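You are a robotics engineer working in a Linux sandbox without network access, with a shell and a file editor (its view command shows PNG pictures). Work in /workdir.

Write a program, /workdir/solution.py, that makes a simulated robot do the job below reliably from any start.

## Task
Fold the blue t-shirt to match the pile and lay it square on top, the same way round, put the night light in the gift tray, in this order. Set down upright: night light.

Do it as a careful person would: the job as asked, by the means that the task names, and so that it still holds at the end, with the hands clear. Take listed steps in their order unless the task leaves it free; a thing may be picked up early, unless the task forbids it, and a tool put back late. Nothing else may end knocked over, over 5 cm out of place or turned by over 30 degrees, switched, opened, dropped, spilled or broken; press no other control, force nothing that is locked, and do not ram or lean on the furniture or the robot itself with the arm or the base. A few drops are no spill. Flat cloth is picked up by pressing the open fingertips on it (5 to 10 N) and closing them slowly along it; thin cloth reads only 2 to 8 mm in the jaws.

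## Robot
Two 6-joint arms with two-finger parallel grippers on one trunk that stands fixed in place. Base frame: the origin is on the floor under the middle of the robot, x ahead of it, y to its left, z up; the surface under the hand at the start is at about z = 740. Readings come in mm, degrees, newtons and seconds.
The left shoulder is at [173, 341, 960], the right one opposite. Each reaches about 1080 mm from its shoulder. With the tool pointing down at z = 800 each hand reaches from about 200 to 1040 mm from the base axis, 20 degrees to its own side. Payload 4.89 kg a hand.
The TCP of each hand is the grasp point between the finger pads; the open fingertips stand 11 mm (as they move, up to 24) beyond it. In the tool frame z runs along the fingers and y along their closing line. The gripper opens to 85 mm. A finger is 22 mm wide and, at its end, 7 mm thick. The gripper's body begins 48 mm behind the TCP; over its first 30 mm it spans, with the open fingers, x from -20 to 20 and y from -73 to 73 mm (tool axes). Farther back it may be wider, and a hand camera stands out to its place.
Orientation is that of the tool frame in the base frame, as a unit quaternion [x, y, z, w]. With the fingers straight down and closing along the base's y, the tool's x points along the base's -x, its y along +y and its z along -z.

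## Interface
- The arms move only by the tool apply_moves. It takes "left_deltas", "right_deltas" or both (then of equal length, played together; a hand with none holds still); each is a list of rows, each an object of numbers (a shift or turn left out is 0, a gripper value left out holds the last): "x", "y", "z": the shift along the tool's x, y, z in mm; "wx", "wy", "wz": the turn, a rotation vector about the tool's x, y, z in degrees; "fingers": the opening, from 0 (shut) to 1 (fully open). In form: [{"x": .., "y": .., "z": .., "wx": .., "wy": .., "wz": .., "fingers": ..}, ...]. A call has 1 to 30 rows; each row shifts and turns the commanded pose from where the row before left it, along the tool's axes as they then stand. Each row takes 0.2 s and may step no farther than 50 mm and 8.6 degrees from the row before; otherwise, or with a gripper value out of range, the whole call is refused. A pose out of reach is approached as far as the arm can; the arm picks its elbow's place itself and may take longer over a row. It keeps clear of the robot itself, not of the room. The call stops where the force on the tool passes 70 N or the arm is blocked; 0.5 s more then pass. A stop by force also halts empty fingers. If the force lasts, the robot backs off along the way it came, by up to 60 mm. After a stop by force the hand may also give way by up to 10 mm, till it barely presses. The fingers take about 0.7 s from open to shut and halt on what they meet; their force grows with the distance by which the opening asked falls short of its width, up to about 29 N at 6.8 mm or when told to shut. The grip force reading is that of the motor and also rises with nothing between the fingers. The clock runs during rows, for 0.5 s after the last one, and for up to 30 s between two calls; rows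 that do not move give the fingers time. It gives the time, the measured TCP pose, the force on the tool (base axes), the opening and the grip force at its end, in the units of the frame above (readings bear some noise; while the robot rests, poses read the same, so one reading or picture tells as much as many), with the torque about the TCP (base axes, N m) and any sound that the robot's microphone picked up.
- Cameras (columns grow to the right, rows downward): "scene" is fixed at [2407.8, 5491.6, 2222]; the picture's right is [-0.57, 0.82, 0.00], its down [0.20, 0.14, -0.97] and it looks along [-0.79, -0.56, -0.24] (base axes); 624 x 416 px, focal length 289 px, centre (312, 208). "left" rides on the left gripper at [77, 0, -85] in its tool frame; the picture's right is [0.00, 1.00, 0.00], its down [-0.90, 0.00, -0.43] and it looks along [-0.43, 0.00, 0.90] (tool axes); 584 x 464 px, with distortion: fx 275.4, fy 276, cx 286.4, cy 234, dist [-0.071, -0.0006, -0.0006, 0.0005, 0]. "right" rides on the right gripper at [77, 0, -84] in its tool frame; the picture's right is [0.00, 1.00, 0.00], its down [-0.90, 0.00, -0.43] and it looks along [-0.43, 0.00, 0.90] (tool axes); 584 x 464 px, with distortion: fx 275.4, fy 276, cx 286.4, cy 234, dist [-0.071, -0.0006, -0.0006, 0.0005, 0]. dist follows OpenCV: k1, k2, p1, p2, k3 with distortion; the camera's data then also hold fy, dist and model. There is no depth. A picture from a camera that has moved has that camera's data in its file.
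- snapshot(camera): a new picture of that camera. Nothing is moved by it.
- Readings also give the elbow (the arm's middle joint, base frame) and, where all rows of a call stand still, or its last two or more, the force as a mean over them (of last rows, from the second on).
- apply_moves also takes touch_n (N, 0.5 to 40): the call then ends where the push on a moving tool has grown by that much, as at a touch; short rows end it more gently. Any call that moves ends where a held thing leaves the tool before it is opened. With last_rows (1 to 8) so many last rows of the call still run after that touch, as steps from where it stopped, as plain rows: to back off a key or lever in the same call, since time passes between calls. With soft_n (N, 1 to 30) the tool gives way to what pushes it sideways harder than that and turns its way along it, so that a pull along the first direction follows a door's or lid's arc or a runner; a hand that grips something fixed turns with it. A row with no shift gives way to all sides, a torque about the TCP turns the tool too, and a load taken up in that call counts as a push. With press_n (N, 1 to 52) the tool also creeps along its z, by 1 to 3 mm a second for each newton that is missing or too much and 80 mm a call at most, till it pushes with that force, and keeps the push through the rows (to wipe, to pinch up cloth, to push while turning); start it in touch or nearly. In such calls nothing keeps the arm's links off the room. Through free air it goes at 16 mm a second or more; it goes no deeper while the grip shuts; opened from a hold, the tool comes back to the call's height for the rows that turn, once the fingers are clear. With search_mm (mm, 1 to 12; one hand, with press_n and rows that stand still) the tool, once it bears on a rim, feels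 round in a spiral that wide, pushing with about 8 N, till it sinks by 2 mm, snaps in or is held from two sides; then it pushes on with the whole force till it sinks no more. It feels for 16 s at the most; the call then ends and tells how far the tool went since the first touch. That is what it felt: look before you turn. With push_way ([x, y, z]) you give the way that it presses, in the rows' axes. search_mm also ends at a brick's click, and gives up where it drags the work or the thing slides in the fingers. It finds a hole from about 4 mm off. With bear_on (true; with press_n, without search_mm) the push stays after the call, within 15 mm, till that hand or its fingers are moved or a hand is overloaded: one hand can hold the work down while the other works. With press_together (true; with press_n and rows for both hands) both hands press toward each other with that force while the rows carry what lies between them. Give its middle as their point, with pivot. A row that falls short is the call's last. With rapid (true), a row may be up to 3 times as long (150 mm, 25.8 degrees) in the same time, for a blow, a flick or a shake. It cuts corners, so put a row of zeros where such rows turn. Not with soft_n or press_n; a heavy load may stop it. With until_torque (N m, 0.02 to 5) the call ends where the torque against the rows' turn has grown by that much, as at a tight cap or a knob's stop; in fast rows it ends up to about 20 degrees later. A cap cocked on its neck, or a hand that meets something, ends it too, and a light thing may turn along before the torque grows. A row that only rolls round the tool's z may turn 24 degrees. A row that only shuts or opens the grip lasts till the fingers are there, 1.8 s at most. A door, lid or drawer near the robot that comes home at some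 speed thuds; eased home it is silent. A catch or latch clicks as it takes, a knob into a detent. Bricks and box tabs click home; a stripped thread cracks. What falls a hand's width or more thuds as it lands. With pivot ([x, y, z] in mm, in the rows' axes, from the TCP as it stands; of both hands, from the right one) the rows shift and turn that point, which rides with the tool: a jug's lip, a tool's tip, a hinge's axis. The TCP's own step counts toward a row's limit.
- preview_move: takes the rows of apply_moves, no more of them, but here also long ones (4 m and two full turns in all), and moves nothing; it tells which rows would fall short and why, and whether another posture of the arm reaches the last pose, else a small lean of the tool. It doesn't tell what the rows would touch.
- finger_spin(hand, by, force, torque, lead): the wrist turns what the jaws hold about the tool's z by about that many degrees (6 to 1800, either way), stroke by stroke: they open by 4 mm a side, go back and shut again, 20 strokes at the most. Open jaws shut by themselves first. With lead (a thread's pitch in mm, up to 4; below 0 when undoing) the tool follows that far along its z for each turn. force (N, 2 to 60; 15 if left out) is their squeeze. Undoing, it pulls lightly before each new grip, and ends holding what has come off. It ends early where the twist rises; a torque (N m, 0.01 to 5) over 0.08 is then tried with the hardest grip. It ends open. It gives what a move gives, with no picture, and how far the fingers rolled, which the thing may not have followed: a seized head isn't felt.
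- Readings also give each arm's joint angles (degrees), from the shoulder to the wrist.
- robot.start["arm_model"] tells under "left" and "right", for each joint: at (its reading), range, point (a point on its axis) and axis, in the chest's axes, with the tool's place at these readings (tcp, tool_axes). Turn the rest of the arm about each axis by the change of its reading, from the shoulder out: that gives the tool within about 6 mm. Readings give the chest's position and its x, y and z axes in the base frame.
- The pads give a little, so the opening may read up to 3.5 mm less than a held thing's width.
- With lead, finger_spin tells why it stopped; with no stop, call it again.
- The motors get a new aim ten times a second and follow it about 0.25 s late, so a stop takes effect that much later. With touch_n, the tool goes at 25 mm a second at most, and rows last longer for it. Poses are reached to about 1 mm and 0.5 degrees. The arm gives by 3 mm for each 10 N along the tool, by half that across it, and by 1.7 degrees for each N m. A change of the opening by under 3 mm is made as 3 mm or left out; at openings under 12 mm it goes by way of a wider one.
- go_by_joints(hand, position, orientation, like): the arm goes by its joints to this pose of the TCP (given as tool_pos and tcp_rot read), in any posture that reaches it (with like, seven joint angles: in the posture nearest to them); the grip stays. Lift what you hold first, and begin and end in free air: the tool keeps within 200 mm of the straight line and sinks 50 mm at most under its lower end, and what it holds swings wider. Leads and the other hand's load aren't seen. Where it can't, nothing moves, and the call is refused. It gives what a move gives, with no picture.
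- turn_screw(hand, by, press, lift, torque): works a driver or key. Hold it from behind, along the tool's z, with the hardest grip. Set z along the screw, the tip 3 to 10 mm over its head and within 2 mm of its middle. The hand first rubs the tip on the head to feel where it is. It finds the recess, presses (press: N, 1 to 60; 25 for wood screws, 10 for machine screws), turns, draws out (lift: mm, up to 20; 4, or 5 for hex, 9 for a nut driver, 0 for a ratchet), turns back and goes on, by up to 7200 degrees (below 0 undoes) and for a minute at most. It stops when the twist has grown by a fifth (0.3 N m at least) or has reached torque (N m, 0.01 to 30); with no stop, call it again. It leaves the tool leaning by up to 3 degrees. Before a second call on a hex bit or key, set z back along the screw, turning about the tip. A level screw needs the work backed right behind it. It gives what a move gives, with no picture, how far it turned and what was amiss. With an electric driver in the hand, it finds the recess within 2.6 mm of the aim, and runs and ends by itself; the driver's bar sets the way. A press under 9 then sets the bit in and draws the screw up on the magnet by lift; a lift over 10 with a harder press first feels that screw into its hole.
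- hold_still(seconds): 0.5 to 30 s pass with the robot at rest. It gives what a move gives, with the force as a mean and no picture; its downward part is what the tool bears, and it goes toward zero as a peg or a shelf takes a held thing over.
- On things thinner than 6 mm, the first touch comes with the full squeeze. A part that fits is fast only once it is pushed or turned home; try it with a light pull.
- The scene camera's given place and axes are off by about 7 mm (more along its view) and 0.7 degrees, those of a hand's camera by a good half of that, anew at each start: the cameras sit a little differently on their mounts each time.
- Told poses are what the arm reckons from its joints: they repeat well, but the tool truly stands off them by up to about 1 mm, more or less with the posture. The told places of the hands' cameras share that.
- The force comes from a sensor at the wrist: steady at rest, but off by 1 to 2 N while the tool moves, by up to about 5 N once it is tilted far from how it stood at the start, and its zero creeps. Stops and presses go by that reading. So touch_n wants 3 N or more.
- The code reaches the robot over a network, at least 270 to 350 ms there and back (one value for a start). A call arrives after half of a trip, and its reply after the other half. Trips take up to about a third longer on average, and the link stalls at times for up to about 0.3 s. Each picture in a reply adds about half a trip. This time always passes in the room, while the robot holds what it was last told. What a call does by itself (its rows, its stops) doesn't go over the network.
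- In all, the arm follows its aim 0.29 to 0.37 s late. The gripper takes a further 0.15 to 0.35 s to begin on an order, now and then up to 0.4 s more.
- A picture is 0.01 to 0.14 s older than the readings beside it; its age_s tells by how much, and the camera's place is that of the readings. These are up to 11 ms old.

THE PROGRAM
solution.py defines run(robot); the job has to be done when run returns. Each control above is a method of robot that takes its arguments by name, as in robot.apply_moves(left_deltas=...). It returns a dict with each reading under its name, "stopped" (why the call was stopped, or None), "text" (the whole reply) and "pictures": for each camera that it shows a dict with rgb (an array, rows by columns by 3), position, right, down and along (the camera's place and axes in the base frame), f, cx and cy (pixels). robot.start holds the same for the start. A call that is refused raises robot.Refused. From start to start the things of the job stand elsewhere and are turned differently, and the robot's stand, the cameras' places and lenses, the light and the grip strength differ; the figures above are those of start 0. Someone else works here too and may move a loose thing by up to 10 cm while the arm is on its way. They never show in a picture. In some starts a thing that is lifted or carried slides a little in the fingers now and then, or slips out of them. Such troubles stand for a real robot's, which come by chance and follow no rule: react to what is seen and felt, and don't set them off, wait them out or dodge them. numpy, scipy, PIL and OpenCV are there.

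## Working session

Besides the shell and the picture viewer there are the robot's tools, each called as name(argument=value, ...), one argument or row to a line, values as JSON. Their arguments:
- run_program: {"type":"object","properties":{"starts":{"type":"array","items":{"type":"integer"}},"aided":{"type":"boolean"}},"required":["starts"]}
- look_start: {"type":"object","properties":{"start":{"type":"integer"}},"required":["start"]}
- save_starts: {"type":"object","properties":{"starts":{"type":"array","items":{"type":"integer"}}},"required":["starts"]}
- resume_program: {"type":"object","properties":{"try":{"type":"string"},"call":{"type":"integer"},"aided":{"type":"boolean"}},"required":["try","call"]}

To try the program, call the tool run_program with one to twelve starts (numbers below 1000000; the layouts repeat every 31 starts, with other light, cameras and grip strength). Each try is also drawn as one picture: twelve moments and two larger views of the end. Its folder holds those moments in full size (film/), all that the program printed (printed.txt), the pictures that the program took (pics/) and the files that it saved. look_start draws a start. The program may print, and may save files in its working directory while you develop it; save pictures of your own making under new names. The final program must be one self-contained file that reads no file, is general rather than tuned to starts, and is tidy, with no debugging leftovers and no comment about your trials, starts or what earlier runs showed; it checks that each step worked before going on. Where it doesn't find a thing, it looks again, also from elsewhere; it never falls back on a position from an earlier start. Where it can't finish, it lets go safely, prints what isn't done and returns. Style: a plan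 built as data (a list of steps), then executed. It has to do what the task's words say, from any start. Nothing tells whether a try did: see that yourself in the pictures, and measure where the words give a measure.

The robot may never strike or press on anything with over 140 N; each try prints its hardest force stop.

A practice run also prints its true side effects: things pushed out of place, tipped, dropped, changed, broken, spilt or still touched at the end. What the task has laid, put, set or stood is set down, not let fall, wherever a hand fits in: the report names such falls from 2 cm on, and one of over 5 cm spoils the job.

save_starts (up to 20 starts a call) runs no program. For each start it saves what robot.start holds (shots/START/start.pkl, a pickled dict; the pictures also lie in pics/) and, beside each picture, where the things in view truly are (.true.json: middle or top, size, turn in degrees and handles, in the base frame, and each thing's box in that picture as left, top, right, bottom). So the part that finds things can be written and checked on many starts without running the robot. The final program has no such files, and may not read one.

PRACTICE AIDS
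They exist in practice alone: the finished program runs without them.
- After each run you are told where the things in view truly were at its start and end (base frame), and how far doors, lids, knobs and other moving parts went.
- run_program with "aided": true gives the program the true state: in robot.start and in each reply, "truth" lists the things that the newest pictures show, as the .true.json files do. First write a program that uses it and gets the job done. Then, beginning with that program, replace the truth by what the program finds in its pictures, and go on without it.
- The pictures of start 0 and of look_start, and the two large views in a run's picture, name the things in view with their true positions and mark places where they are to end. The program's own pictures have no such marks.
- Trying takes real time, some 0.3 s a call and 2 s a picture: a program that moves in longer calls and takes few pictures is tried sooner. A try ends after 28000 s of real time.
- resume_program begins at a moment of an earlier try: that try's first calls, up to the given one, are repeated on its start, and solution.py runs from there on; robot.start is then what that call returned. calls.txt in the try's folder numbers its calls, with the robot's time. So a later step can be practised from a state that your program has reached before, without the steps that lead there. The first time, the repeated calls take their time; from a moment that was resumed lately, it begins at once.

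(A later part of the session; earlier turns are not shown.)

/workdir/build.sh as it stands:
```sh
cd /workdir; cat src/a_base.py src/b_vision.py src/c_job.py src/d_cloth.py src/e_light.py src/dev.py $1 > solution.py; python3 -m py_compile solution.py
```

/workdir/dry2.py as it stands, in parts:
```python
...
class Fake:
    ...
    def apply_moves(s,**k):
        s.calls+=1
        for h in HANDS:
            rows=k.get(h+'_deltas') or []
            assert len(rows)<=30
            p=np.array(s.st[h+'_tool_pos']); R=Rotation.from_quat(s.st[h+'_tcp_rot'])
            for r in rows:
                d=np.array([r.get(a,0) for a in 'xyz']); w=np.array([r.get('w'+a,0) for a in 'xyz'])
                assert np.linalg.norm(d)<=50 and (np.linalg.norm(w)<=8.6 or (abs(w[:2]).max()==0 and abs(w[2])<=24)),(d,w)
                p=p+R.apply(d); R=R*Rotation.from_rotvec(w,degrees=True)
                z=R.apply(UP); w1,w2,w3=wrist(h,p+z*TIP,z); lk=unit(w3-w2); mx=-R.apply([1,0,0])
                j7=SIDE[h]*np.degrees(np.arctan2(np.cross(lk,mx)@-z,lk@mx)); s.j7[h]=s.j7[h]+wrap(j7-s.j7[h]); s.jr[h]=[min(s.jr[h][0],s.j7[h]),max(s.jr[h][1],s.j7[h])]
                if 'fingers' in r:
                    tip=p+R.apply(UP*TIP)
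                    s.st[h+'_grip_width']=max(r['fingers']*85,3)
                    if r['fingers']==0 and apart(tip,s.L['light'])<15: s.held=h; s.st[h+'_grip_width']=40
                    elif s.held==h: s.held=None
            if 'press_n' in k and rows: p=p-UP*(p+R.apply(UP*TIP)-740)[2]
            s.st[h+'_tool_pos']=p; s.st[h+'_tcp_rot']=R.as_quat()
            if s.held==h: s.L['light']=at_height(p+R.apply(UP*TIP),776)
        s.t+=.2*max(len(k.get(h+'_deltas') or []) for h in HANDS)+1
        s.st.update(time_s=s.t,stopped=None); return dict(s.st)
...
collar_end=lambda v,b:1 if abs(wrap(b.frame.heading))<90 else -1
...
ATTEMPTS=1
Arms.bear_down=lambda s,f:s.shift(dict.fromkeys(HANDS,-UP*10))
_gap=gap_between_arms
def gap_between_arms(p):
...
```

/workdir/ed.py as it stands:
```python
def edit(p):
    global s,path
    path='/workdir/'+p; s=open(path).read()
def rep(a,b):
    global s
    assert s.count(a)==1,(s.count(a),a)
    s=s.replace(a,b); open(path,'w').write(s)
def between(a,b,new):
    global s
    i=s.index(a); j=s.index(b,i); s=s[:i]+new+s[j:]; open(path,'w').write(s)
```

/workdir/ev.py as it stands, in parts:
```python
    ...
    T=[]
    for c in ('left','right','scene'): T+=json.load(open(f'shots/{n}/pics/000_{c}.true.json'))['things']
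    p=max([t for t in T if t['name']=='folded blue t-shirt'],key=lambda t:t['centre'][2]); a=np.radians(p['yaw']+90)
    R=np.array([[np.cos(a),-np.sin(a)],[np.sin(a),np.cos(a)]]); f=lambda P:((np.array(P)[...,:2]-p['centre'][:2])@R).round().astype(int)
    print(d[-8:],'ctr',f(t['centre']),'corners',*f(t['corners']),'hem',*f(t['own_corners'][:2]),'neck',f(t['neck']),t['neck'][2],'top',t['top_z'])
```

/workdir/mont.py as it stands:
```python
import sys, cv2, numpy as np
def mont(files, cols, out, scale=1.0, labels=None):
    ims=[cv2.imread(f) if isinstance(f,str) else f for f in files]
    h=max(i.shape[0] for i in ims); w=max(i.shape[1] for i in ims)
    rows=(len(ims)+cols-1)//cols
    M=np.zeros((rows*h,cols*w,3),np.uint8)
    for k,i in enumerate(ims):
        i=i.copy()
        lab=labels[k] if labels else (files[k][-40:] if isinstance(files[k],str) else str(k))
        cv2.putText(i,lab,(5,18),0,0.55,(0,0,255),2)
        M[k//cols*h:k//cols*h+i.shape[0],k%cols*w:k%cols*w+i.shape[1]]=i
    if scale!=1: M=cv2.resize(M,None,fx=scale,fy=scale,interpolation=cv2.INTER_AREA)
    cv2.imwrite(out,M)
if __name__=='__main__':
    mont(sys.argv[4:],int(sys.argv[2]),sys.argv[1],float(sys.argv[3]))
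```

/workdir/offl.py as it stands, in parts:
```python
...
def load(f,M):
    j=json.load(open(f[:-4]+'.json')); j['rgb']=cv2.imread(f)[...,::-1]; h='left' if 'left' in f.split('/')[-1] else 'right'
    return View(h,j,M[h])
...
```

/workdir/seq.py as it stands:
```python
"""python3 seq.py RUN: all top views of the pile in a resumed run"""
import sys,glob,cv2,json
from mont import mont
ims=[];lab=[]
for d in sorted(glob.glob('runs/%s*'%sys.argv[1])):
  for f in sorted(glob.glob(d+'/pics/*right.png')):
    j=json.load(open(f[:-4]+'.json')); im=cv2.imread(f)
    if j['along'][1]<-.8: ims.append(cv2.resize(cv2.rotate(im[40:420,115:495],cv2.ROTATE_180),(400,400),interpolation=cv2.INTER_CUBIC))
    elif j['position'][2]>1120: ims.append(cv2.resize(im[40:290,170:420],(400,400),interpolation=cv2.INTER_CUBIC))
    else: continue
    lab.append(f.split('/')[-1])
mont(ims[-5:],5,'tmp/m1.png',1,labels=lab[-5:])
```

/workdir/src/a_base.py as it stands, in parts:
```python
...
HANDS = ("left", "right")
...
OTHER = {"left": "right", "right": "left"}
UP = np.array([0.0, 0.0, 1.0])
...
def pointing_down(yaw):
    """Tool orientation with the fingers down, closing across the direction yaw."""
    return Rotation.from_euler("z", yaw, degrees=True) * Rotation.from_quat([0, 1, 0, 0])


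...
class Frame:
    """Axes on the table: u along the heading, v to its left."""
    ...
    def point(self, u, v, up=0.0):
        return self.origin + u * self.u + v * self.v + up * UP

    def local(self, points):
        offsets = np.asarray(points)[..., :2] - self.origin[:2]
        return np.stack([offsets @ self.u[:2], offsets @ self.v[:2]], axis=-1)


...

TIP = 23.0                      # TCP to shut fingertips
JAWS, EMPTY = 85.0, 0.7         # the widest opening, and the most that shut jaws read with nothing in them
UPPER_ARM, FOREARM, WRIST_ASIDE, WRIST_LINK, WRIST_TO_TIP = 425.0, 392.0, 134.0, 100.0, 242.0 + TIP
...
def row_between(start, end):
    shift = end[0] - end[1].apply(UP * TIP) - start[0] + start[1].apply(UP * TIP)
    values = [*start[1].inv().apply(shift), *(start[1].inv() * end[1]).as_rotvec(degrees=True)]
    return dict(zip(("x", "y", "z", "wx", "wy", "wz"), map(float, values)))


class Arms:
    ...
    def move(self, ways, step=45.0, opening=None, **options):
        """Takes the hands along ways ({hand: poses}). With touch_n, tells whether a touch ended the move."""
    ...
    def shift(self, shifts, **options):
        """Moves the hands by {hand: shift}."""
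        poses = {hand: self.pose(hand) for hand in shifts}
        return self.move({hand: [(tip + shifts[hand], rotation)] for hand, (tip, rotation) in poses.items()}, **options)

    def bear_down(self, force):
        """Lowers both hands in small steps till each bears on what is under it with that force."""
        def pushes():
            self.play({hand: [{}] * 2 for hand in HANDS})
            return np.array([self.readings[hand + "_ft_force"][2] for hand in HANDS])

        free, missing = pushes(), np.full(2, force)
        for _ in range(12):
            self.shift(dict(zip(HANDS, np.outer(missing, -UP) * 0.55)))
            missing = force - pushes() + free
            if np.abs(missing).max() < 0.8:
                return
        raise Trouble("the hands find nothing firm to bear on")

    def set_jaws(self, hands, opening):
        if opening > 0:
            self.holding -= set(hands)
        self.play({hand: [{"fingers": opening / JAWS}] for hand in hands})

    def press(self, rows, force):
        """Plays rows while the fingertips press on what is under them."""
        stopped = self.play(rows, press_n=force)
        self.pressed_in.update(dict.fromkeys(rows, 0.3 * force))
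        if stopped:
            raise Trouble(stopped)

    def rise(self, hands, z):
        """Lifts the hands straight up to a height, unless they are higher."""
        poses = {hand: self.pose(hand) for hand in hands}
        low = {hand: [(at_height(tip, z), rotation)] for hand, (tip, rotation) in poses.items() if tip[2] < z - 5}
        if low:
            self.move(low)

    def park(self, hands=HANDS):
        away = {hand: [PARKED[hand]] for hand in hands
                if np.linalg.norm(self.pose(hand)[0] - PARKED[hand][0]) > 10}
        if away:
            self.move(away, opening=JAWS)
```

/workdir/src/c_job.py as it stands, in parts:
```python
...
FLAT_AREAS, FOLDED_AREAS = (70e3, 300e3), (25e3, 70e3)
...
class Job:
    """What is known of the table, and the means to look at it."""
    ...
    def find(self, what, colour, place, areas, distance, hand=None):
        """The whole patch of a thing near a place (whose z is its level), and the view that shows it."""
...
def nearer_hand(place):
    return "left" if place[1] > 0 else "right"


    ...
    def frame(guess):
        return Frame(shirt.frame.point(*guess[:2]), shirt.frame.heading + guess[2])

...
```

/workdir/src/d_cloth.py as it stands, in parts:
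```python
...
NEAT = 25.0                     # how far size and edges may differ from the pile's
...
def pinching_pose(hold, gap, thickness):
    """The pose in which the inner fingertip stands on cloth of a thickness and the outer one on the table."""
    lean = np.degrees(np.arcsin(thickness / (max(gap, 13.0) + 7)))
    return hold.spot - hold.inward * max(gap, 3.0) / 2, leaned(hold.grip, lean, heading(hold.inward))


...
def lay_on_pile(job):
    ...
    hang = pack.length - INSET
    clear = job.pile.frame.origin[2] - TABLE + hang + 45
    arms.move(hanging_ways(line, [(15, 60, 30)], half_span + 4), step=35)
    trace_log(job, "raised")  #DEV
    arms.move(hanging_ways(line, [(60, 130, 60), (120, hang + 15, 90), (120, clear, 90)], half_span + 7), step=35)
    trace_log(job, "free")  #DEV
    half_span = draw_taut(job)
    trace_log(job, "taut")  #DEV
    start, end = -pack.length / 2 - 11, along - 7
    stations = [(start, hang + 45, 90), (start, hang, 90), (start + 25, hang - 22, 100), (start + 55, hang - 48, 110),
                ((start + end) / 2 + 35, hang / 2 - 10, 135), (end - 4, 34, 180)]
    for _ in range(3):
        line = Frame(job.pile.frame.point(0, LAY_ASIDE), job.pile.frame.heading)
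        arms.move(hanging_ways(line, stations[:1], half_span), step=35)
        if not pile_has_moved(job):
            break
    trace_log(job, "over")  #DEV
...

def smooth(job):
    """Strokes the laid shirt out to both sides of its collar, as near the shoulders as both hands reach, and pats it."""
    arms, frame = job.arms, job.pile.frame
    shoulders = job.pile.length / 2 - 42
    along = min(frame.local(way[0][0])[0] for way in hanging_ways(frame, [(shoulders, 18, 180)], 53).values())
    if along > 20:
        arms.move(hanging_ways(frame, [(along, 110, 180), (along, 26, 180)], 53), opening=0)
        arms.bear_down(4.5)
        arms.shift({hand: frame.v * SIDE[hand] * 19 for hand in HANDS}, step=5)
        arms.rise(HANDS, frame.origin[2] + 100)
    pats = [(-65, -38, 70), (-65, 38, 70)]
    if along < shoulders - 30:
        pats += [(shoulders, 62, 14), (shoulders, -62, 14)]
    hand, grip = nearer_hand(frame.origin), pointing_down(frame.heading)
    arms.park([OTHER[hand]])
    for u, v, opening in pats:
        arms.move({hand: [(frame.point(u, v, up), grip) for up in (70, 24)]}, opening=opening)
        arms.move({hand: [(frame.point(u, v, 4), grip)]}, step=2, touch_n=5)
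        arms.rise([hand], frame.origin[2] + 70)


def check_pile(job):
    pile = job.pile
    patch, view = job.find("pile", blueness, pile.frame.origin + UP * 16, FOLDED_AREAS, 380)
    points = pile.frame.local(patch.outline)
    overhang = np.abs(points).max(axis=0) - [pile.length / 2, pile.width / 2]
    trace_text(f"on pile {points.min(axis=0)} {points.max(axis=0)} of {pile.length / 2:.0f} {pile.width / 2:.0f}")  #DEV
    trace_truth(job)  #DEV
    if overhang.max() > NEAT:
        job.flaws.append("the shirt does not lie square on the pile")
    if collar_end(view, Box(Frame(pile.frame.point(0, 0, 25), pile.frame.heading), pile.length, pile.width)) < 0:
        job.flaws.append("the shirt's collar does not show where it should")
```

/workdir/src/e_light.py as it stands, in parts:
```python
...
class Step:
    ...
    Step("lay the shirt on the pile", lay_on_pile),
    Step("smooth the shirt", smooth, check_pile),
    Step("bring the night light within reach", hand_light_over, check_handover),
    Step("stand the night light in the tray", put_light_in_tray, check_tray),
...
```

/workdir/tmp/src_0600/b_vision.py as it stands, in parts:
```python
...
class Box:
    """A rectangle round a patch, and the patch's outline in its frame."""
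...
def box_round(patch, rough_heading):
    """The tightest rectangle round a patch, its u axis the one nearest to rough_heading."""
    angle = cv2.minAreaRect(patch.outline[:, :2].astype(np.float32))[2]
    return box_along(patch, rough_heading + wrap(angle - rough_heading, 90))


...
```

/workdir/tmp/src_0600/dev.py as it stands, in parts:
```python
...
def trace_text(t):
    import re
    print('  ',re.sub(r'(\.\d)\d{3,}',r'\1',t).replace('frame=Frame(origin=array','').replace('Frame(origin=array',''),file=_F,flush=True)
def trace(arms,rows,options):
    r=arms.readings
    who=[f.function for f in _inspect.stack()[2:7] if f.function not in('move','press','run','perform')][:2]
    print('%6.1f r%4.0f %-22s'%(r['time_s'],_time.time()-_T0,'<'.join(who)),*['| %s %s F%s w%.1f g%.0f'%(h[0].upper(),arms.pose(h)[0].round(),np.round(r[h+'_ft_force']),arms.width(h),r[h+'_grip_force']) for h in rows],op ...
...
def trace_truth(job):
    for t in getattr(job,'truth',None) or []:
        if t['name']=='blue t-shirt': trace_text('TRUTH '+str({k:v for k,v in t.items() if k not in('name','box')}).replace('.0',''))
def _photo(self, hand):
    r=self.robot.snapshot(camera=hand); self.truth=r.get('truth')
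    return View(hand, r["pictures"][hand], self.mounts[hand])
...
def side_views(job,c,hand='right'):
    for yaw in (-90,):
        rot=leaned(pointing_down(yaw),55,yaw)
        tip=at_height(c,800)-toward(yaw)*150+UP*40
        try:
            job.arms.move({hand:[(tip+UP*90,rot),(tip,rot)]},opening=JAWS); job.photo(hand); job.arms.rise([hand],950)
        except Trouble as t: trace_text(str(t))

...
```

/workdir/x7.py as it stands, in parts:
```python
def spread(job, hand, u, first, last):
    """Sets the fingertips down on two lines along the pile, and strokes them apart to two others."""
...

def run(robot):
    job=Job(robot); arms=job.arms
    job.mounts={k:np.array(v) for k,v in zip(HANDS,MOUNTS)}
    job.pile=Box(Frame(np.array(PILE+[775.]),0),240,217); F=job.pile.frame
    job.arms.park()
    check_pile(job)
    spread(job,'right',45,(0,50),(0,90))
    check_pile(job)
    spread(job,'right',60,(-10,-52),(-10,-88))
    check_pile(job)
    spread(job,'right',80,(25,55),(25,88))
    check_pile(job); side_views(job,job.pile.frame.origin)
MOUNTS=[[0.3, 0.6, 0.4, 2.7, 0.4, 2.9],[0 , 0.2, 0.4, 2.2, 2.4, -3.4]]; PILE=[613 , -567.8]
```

View /workdir/tmp/m1.png

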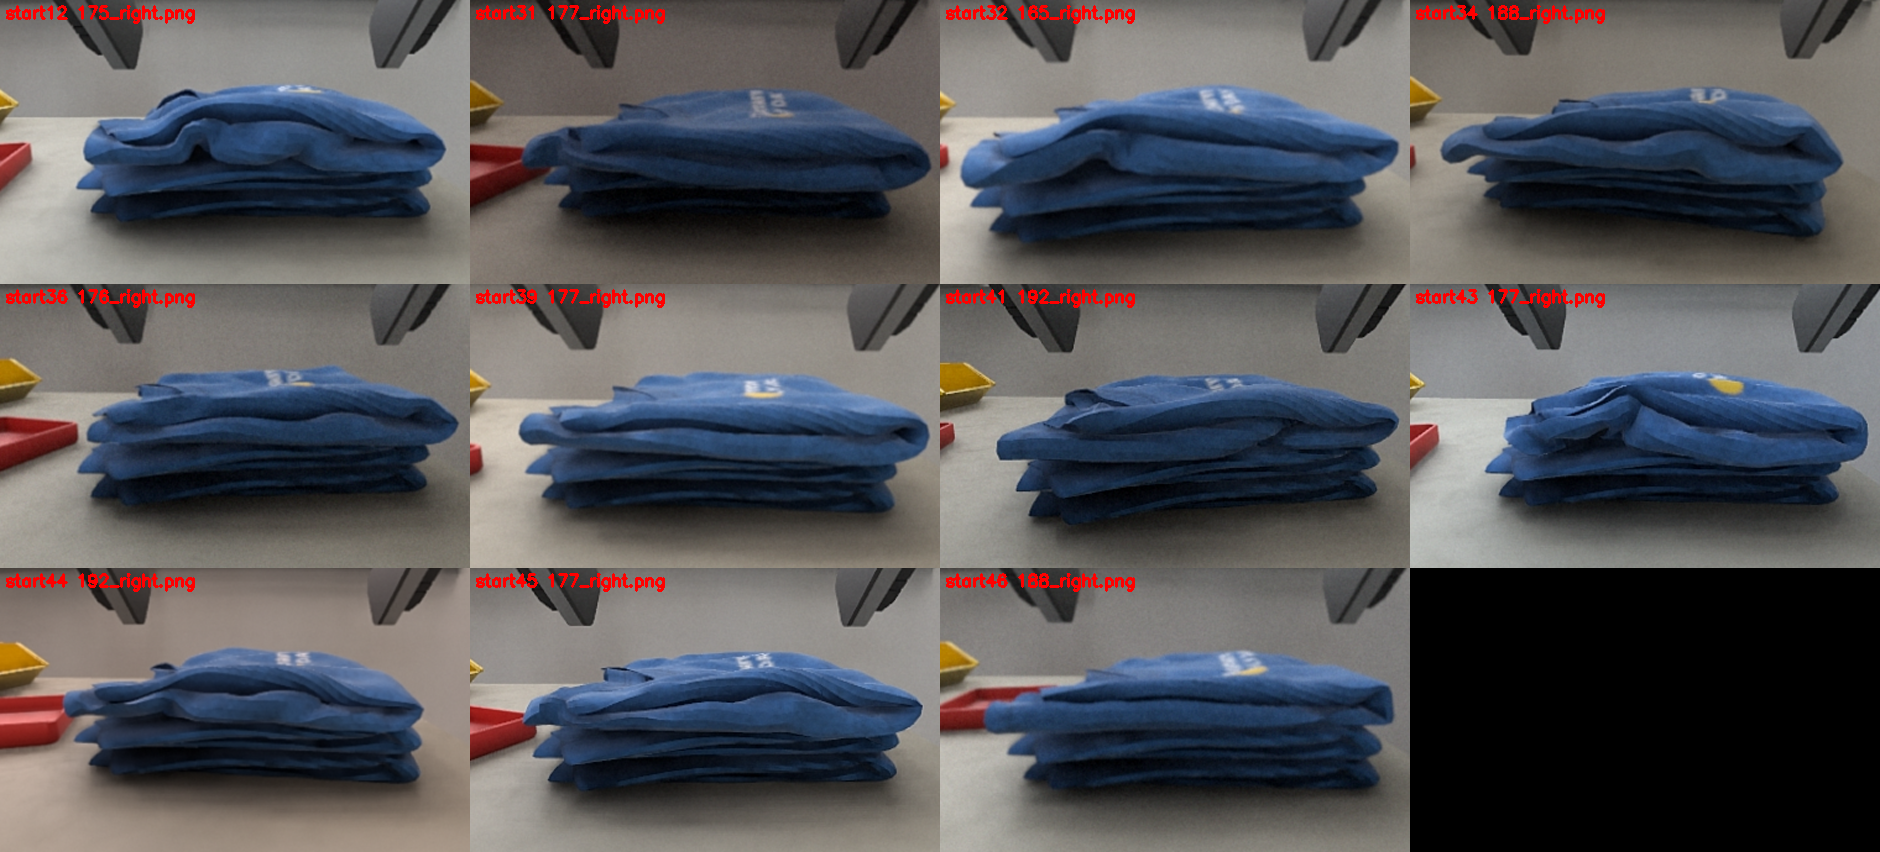

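```bash
cd /workdir; python3 - <<'EOF'
from ed import *
edit('x7.py')
between("    check_pile(job)\n    spread","MOUNTS=[","""    for s in (1,-1): spread(job,'right',45,(0,50*s),(0,88*s))
    check_pile(job)
    for s in (-1,1): spread(job,'right',80,(20*s,55*s),(20*s,88*s))
    check_pile(job)
    for s in (1,-1): spread(job,'right',-15,(0,50*s),(0,88*s))
    check_pile(job)
    for s in (-1,1): spread(job,'right',-70,(0,50*s),(0,88*s))
    check_pile(job); side_views(job,job.pile.frame.origin)
""")
EOF
bash build.sh x7.py
```

```text
(no output)
```

resume_program(
  try="028_start43",
  call=129,
  aided=true,
)

```text
start 43: the program ran to its end; ended at 399 s after 55 calls; force stops 0; side effects: none; picture: runs/030_start43/film.png
truly, at the start (base frame, mm): blue t-shirt middle [790.0, -120.0, 742.0], its own corners (two of the hem, then the upper outer ends) [[538.0, -312.0, 742.0], [523.0, 52.0, 742.0], [906.0, 159.0, 743.0], [928.0, -389.0, 743.0]], the middle of its top edge [1014.0, -111.0, 742.0], 100% lying open; night light middle [924.0, 173.0, 768.0], turned -78.0 degrees; works tray top [881.0, -533.0, 744.0], turned -71.0 degrees; folded blue t-shirt middle [615.0, -567.0, 771.0], turned -90.0 degrees; folded blue t-shirt middle [613.0, -575.0, 750.0], turned -92.0 degrees; gift tray middle [881.0, -533.0, 751.0], turned -71.0 degrees
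truly, at the end (base frame, mm): blue t-shirt middle [600.0, -560.0, 793.0], its own corners (two of the hem, then the upper outer ends) [[730.0, -500.0, 789.0], [719.0, -605.0, 789.0], [581.0, -542.0, 786.0], [576.0, -572.0, 791.0]], the middle of its top edge [708.0, -561.0, 790.0], 28% lying open; works tray top [881.0, -533.0, 744.0], turned -71.0 degrees; folded blue t-shirt middle [616.0, -566.0, 771.0], turned -90.0 degrees; folded blue t-shirt middle [613.0, -575.0, 750.0], turned -93.0 degrees; gift tray middle [881.0, -533.0, 751.0], turned -71.0 degrees
```

```bash
cd /workdir; grep -E "TRUTH|on pile" runs/030_start43/trace.txt | cut -c1-300; python3 seq.py 030
```

```text
   on pile [-117.  -110.2] [112.5 116.3] of 120 108
   TRUTH {'centre': [599, -565, 796], 'corners': [[727, -660, 791], [710, -465, 786], [503, -462, 797], [501, -665, 789]], 'top_z': 821, 'own_corners': [[727, -504, 791], [718, -605, 790], [576, -548, 786], [574, -576, 792]], 'lies_open': 0.27, 'neck': [705, -568, 792]}
   on pile [-115.5 -110.2] [114.  116.3] of 120 108
   TRUTH {'centre': [601, -565, 795], 'corners': [[728, -664, 788], [713, -462, 785], [505, -463, 797], [501, -665, 793]], 'top_z': 820, 'own_corners': [[729, -500, 790], [721, -608, 790], [580, -549, 786], [578, -577, 793]], 'lies_open': 0.27, 'neck': [710, -563, 788]}
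   on pile [-121.5 -107.2] [115.5 122.3] of 120 108
   TRUTH {'centre': [601, -559, 794], 'corners': [[715, -460, 783], [506, -457, 793], [495, -653, 798], [727, -661, 789]], 'top_z': 817, 'own_corners': [[730, -500, 789], [720, -605, 790], [581, -542, 786], [576, -572, 791]], 'lies_open': 0.27, 'neck': [708, -560, 790]}
   on pile [-121.5 -105.7] [115.5 122.3] of 120 108
   TRUTH {'centre': [600, -560, 793], 'corners': [[727, -661, 789], [716, -460, 783], [503, -457, 793], [494, -655, 792]], 'top_z': 816, 'own_corners': [[730, -500, 789], [719, -605, 789], [581, -542, 786], [576, -572, 791]], 'lies_open': 0.28, 'neck': [708, -561, 790]}
```

View /workdir/tmp/m1.png

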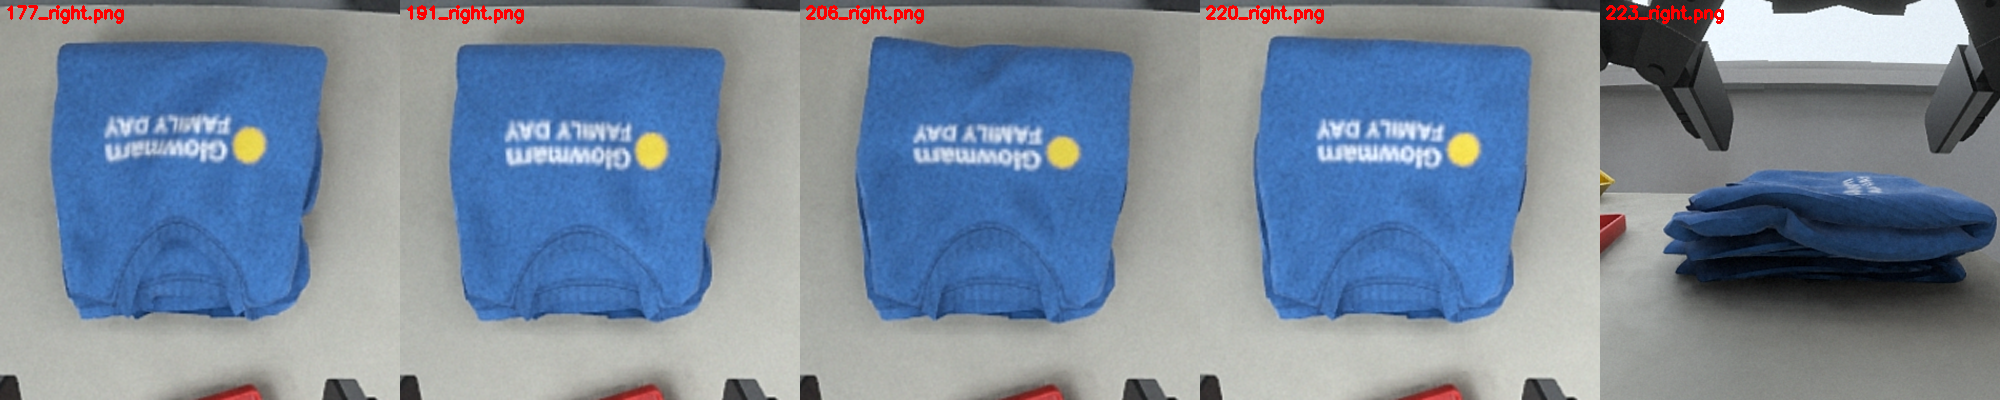

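```bash
cd /workdir; python3 - <<'EOF'
from ed import *
edit('src/d_cloth.py')
between('def smooth(job)','def check_pile','''def stroke(job, first, last):
    """Sets the fingertips of one hand lightly on two spots across the pile and slides them to two others."""
    arms, frame = job.arms, job.pile.frame
    hand, grip = nearer_hand(frame.origin), pointing_down(frame.heading)
    spots = np.linspace(first, last, 7)
    gaps = np.ptp(spots[..., 1], axis=1) - FINGER
    tips = [frame.point(*middle, -TIP_DRAW * (gap / JAWS) ** 2) for middle, gap in zip(spots.mean(axis=1), gaps)]
    arms.park([OTHER[hand]])
    arms.move({hand: [(tips[0] + UP * up, grip) for up in (70, 28)]}, opening=gaps[0])
    arms.move({hand: [(tips[0] + UP * 8, grip)]}, step=2, touch_n=5)
    rows = [{}] * 3
    for start, end, gap in zip(tips, tips[1:], gaps[1:]):
        rows += [{"fingers": float(gap / JAWS)}, row_between((start, grip), (end, grip))]
    arms.press({hand: rows + [{}]}, 5)
    arms.rise([hand], frame.origin[2] + 70)


def smooth(job):
    """Pats the fold, and strokes out what the pinches have left: one fingertip holds, the other slides outward."""
    for side in (1, -1):
        spots = [(-65, 0), (-65, side * 72)]
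        stroke(job, spots, spots)
    for back, held, sides in ((75, 0, (1, -1)), (40, 20, (-1, 1))):
        u = job.pile.length / 2 - back
        for side in sides:
            stroke(job, *([(u, side * held), (u, side * v)] for v in (52, 88)))


def look_at_pile(job):
    """The view of the pile with the shirt on it, the middle of both in the pile's frame, and by how much they are larger."""
    pile = job.pile
    patch, view = job.find("pile", blueness, pile.frame.origin + UP * 16, FOLDED_AREAS, 380)
    box = box_round(patch, pile.frame.heading)
    offset, excess = pile.frame.local(box.frame.origin), max(box.length - pile.length, box.width - pile.width)
    trace_text(f"on pile {offset} excess {box.length - pile.length:.0f} {box.width - pile.width:.0f} turn {box.frame.heading - pile.frame.heading:.1f}")  #DEV
    trace_truth(job)  #DEV
    return view, offset, excess


def square_up(job):
    """Slides the shirt to the middle of the pile, if it overhangs."""
    for _ in range(2):
        _, offset, excess = look_at_pile(job)
        if np.abs(offset).max() < 9 or excess < 6:
            return
        spots = np.array([(0, -45), (0, 45)])
        stroke(job, spots + offset, spots)


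''')
between('def check_pile','    if collar_end','''def check_pile(job):
    pile = job.pile
    view, offset, excess = look_at_pile(job)
    if excess > NEAT or np.abs(offset).max() > 2 * NEAT:
        job.flaws.append("the shirt does not lie square on the pile")
''')
rep("start, end = -pack.length / 2 - 11, along - 7","start, end = -pack.length / 2 - 13, along - 5")
edit('src/a_base.py')
rep("TIP = 23.0                      # TCP to shut fingertips\n","TIP, TIP_DRAW = 23.0, 12.5      # from the TCP to the shut fingertips, and how far they draw back as they open\nFINGER = 7.0                    # a fingertip's thickness\n")
between("    def bear_down","    def set_jaws","")
edit('src/d_cloth.py')
rep("max(gap, 13.0) + 7)","max(gap, 13.0) + FINGER)")
edit('src/e_light.py')
rep('''    Step("smooth the shirt", smooth, check_pile),
''','''    Step("smooth the shirt", smooth),
    Step("square the shirt up", square_up, check_pile),
''')
edit('dry2.py')
rep("Arms.bear_down=lambda s,f:s.shift(dict.fromkeys(HANDS,-UP*10))\n","")
rep("if 'press_n' in k and rows: p=","if k.get('press_n',0)>6 and rows: p=")
open('x7.py','w').write('''
def run(robot):
    job=Job(robot); arms=job.arms
    job.mounts={k:np.array(v) for k,v in zip(HANDS,MOUNTS)}
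    job.pile=Box(Frame(np.array(PILE+[775.]),0),240,217); F=job.pile.frame
    job.arms.park()
    smooth(job); look_at_pile(job)
    spots = np.array([(0, -45), (0, 45)])
    stroke(job,spots,spots+[-12,-22])
    square_up(job)
    check_pile(job); side_views(job,job.pile.frame.origin)
MOUNTS=[[0.3, 0.6, 0.4, 2.7, 0.4, 2.9],[0 , 0.2, 0.4, 2.2, 2.4, -3.4]]; PILE=[613 , -567.8]
''')
EOF
bash build.sh; python3 dry2.py 12; bash build.sh x7.py
```

```text
12 Done.
     gap 46 t 355 calls 136 cpu 23 ['sweep_up', 'pinch'] {'left': array([-142.,   86.]), 'right': array([-132.,  117.])}
```

resume_program(
  try="028_start43",
  call=129,
  aided=true,
)

```text
start 43: the program ran to its end; ended at 377 s after 39 calls; force stops 0; side effects: none; picture: runs/031_start43/film.png
truly, at the start (base frame, mm): blue t-shirt middle [790.0, -120.0, 742.0], its own corners (two of the hem, then the upper outer ends) [[538.0, -312.0, 742.0], [523.0, 52.0, 742.0], [906.0, 159.0, 743.0], [928.0, -389.0, 743.0]], the middle of its top edge [1014.0, -111.0, 742.0], 100% lying open; night light middle [924.0, 173.0, 768.0], turned -78.0 degrees; works tray top [881.0, -533.0, 744.0], turned -71.0 degrees; folded blue t-shirt middle [615.0, -567.0, 771.0], turned -90.0 degrees; folded blue t-shirt middle [613.0, -575.0, 750.0], turned -92.0 degrees; gift tray middle [881.0, -533.0, 751.0], turned -71.0 degrees
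truly, at the end (base frame, mm): blue t-shirt middle [597.0, -578.0, 793.0], its own corners (two of the hem, then the upper outer ends) [[725.0, -500.0, 789.0], [718.0, -618.0, 791.0], [578.0, -565.0, 786.0], [577.0, -592.0, 793.0]], the middle of its top edge [703.0, -580.0, 792.0], 28% lying open; works tray top [881.0, -533.0, 744.0], turned -71.0 degrees; folded blue t-shirt middle [611.0, -578.0, 771.0], turned -91.0 degrees; folded blue t-shirt middle [609.0, -587.0, 750.0], turned -93.0 degrees; gift tray middle [881.0, -533.0, 751.0], turned -71.0 degrees
```

```bash
cd /workdir; grep -E "TRUTH|on pile" runs/031_start43/trace.txt | cut -c1-300; python3 seq.py 031
```

```text
   on pile [0.6 5.1] excess -4 15 turn 1.1
   TRUTH {'centre': [603, -564, 794], 'corners': [[734, -655, 790], [722, -457, 783], [505, -463, 796], [502, -665, 793]], 'top_z': 815, 'own_corners': [[731, -486, 788], [724, -606, 790], [585, -552, 786], [584, -578, 794]], 'lies_open': 0.28, 'neck': [711, -565, 789]}
   on pile [-5.4 -8.2] excess -4 14 turn 1.1
   TRUTH {'centre': [597, -578, 793], 'corners': [[728, -666, 791], [708, -462, 782], [501, -474, 798], [495, -676, 792]], 'top_z': 815, 'own_corners': [[725, -500, 789], [718, -618, 791], [578, -565, 786], [577, -592, 793]], 'lies_open': 0.28, 'neck': [703, -580, 792]}
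   on pile [-5.4 -8.2] excess -4 14 turn 1.1
   TRUTH {'centre': [597, -578, 793], 'corners': [[728, -666, 791], [708, -462, 782], [501, -474, 798], [495, -676, 792]], 'top_z': 815, 'own_corners': [[725, -500, 789], [718, -618, 791], [578, -565, 786], [577, -592, 793]], 'lies_open': 0.28, 'neck': [703, -580, 792]}
```

View /workdir/tmp/m1.png

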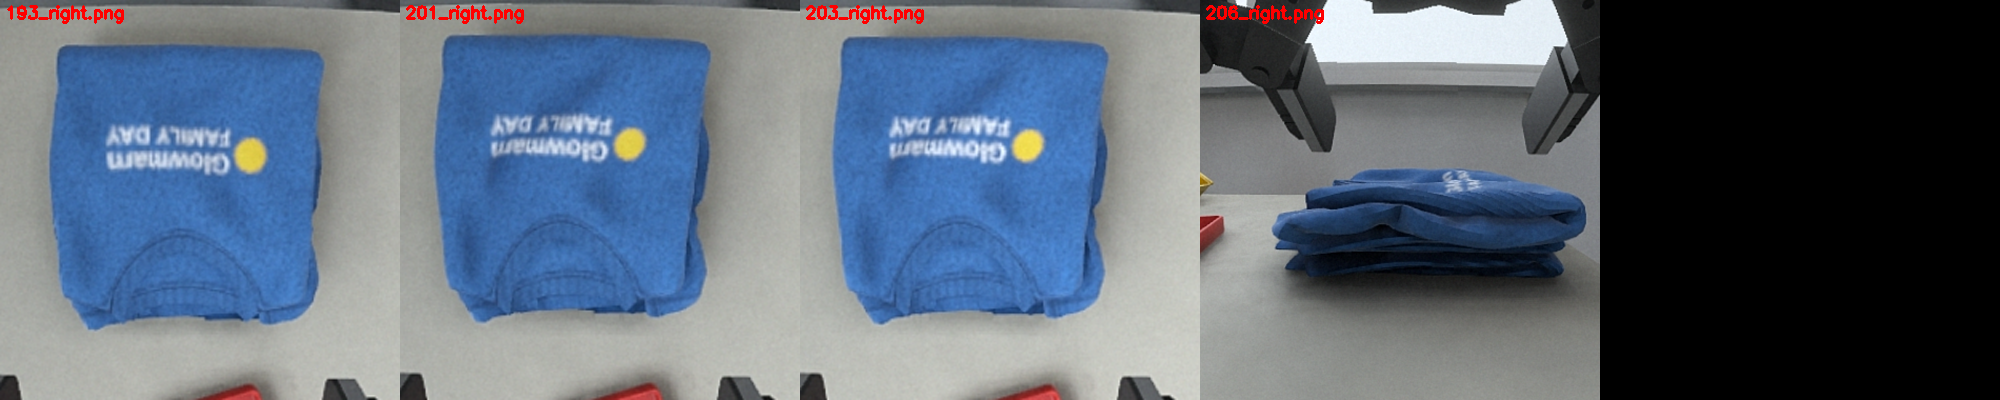

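```bash
cd /workdir; python3 - <<'EOF'
from ed import *
edit('src/d_cloth.py')
between('def look_at_pile','    if collar_end','''def check_pile(job):
    pile = job.pile
    patch, view = job.find("pile", blueness, pile.frame.origin + UP * 16, FOLDED_AREAS, 380)
    box = box_round(patch, pile.frame.heading)
    trace_text(f"on pile {pile.frame.local(box.frame.origin)} excess {box.length - pile.length:.0f} {box.width - pile.width:.0f} turn {box.frame.heading - pile.frame.heading:.1f}")  #DEV
    trace_truth(job)  #DEV
    if max(box.length - pile.length, box.width - pile.width) > NEAT:
        job.flaws.append("the shirt does not lie square on the pile")
''')
rep("collar_end(view, Box(Frame(pile.frame.point(0, 0, 25), pile.frame.heading), pile.length, pile.width))","collar_end(view, Box(Frame(box.frame.point(0, 0, 9), box.frame.heading), pile.length, pile.width))")
rep("for v in (52, 88)","for v in (52, 84)")
edit('src/e_light.py')
rep('''    Step("smooth the shirt", smooth),
    Step("square the shirt up", square_up, check_pile),
''','''    Step("smooth the shirt", smooth, check_pile),
''')
edit('ev.py')
rep("n>15","n>30")
rep("    T=[]\n    for c in ('left','right','scene'): T+=json.load(open(f'shots/{n}/pics/000_{c}.true.json'))['things']\n","    T=[ast.literal_eval(l.split('PILE')[1].strip()) for l in open(d+'/trace.txt') if 'PILE' in l][-2:]\n    if not T: continue\n")
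edit('src/dev.py')
rep("def _photo(","        if t['name']=='folded blue t-shirt': trace_text('PILE '+str({k:t[k] for k in('name','centre','yaw')}))\ndef _photo(")
EOF
bash build.sh; python3 dry2.py 0; bash build.sh x8.py
```

```text
0 Done.
     gap 58 t 361 calls 139 cpu 21 ['sweep_up', 'pinch'] {'left': array([-161.,  106.]), 'right': array([-116.,  129.])}
```

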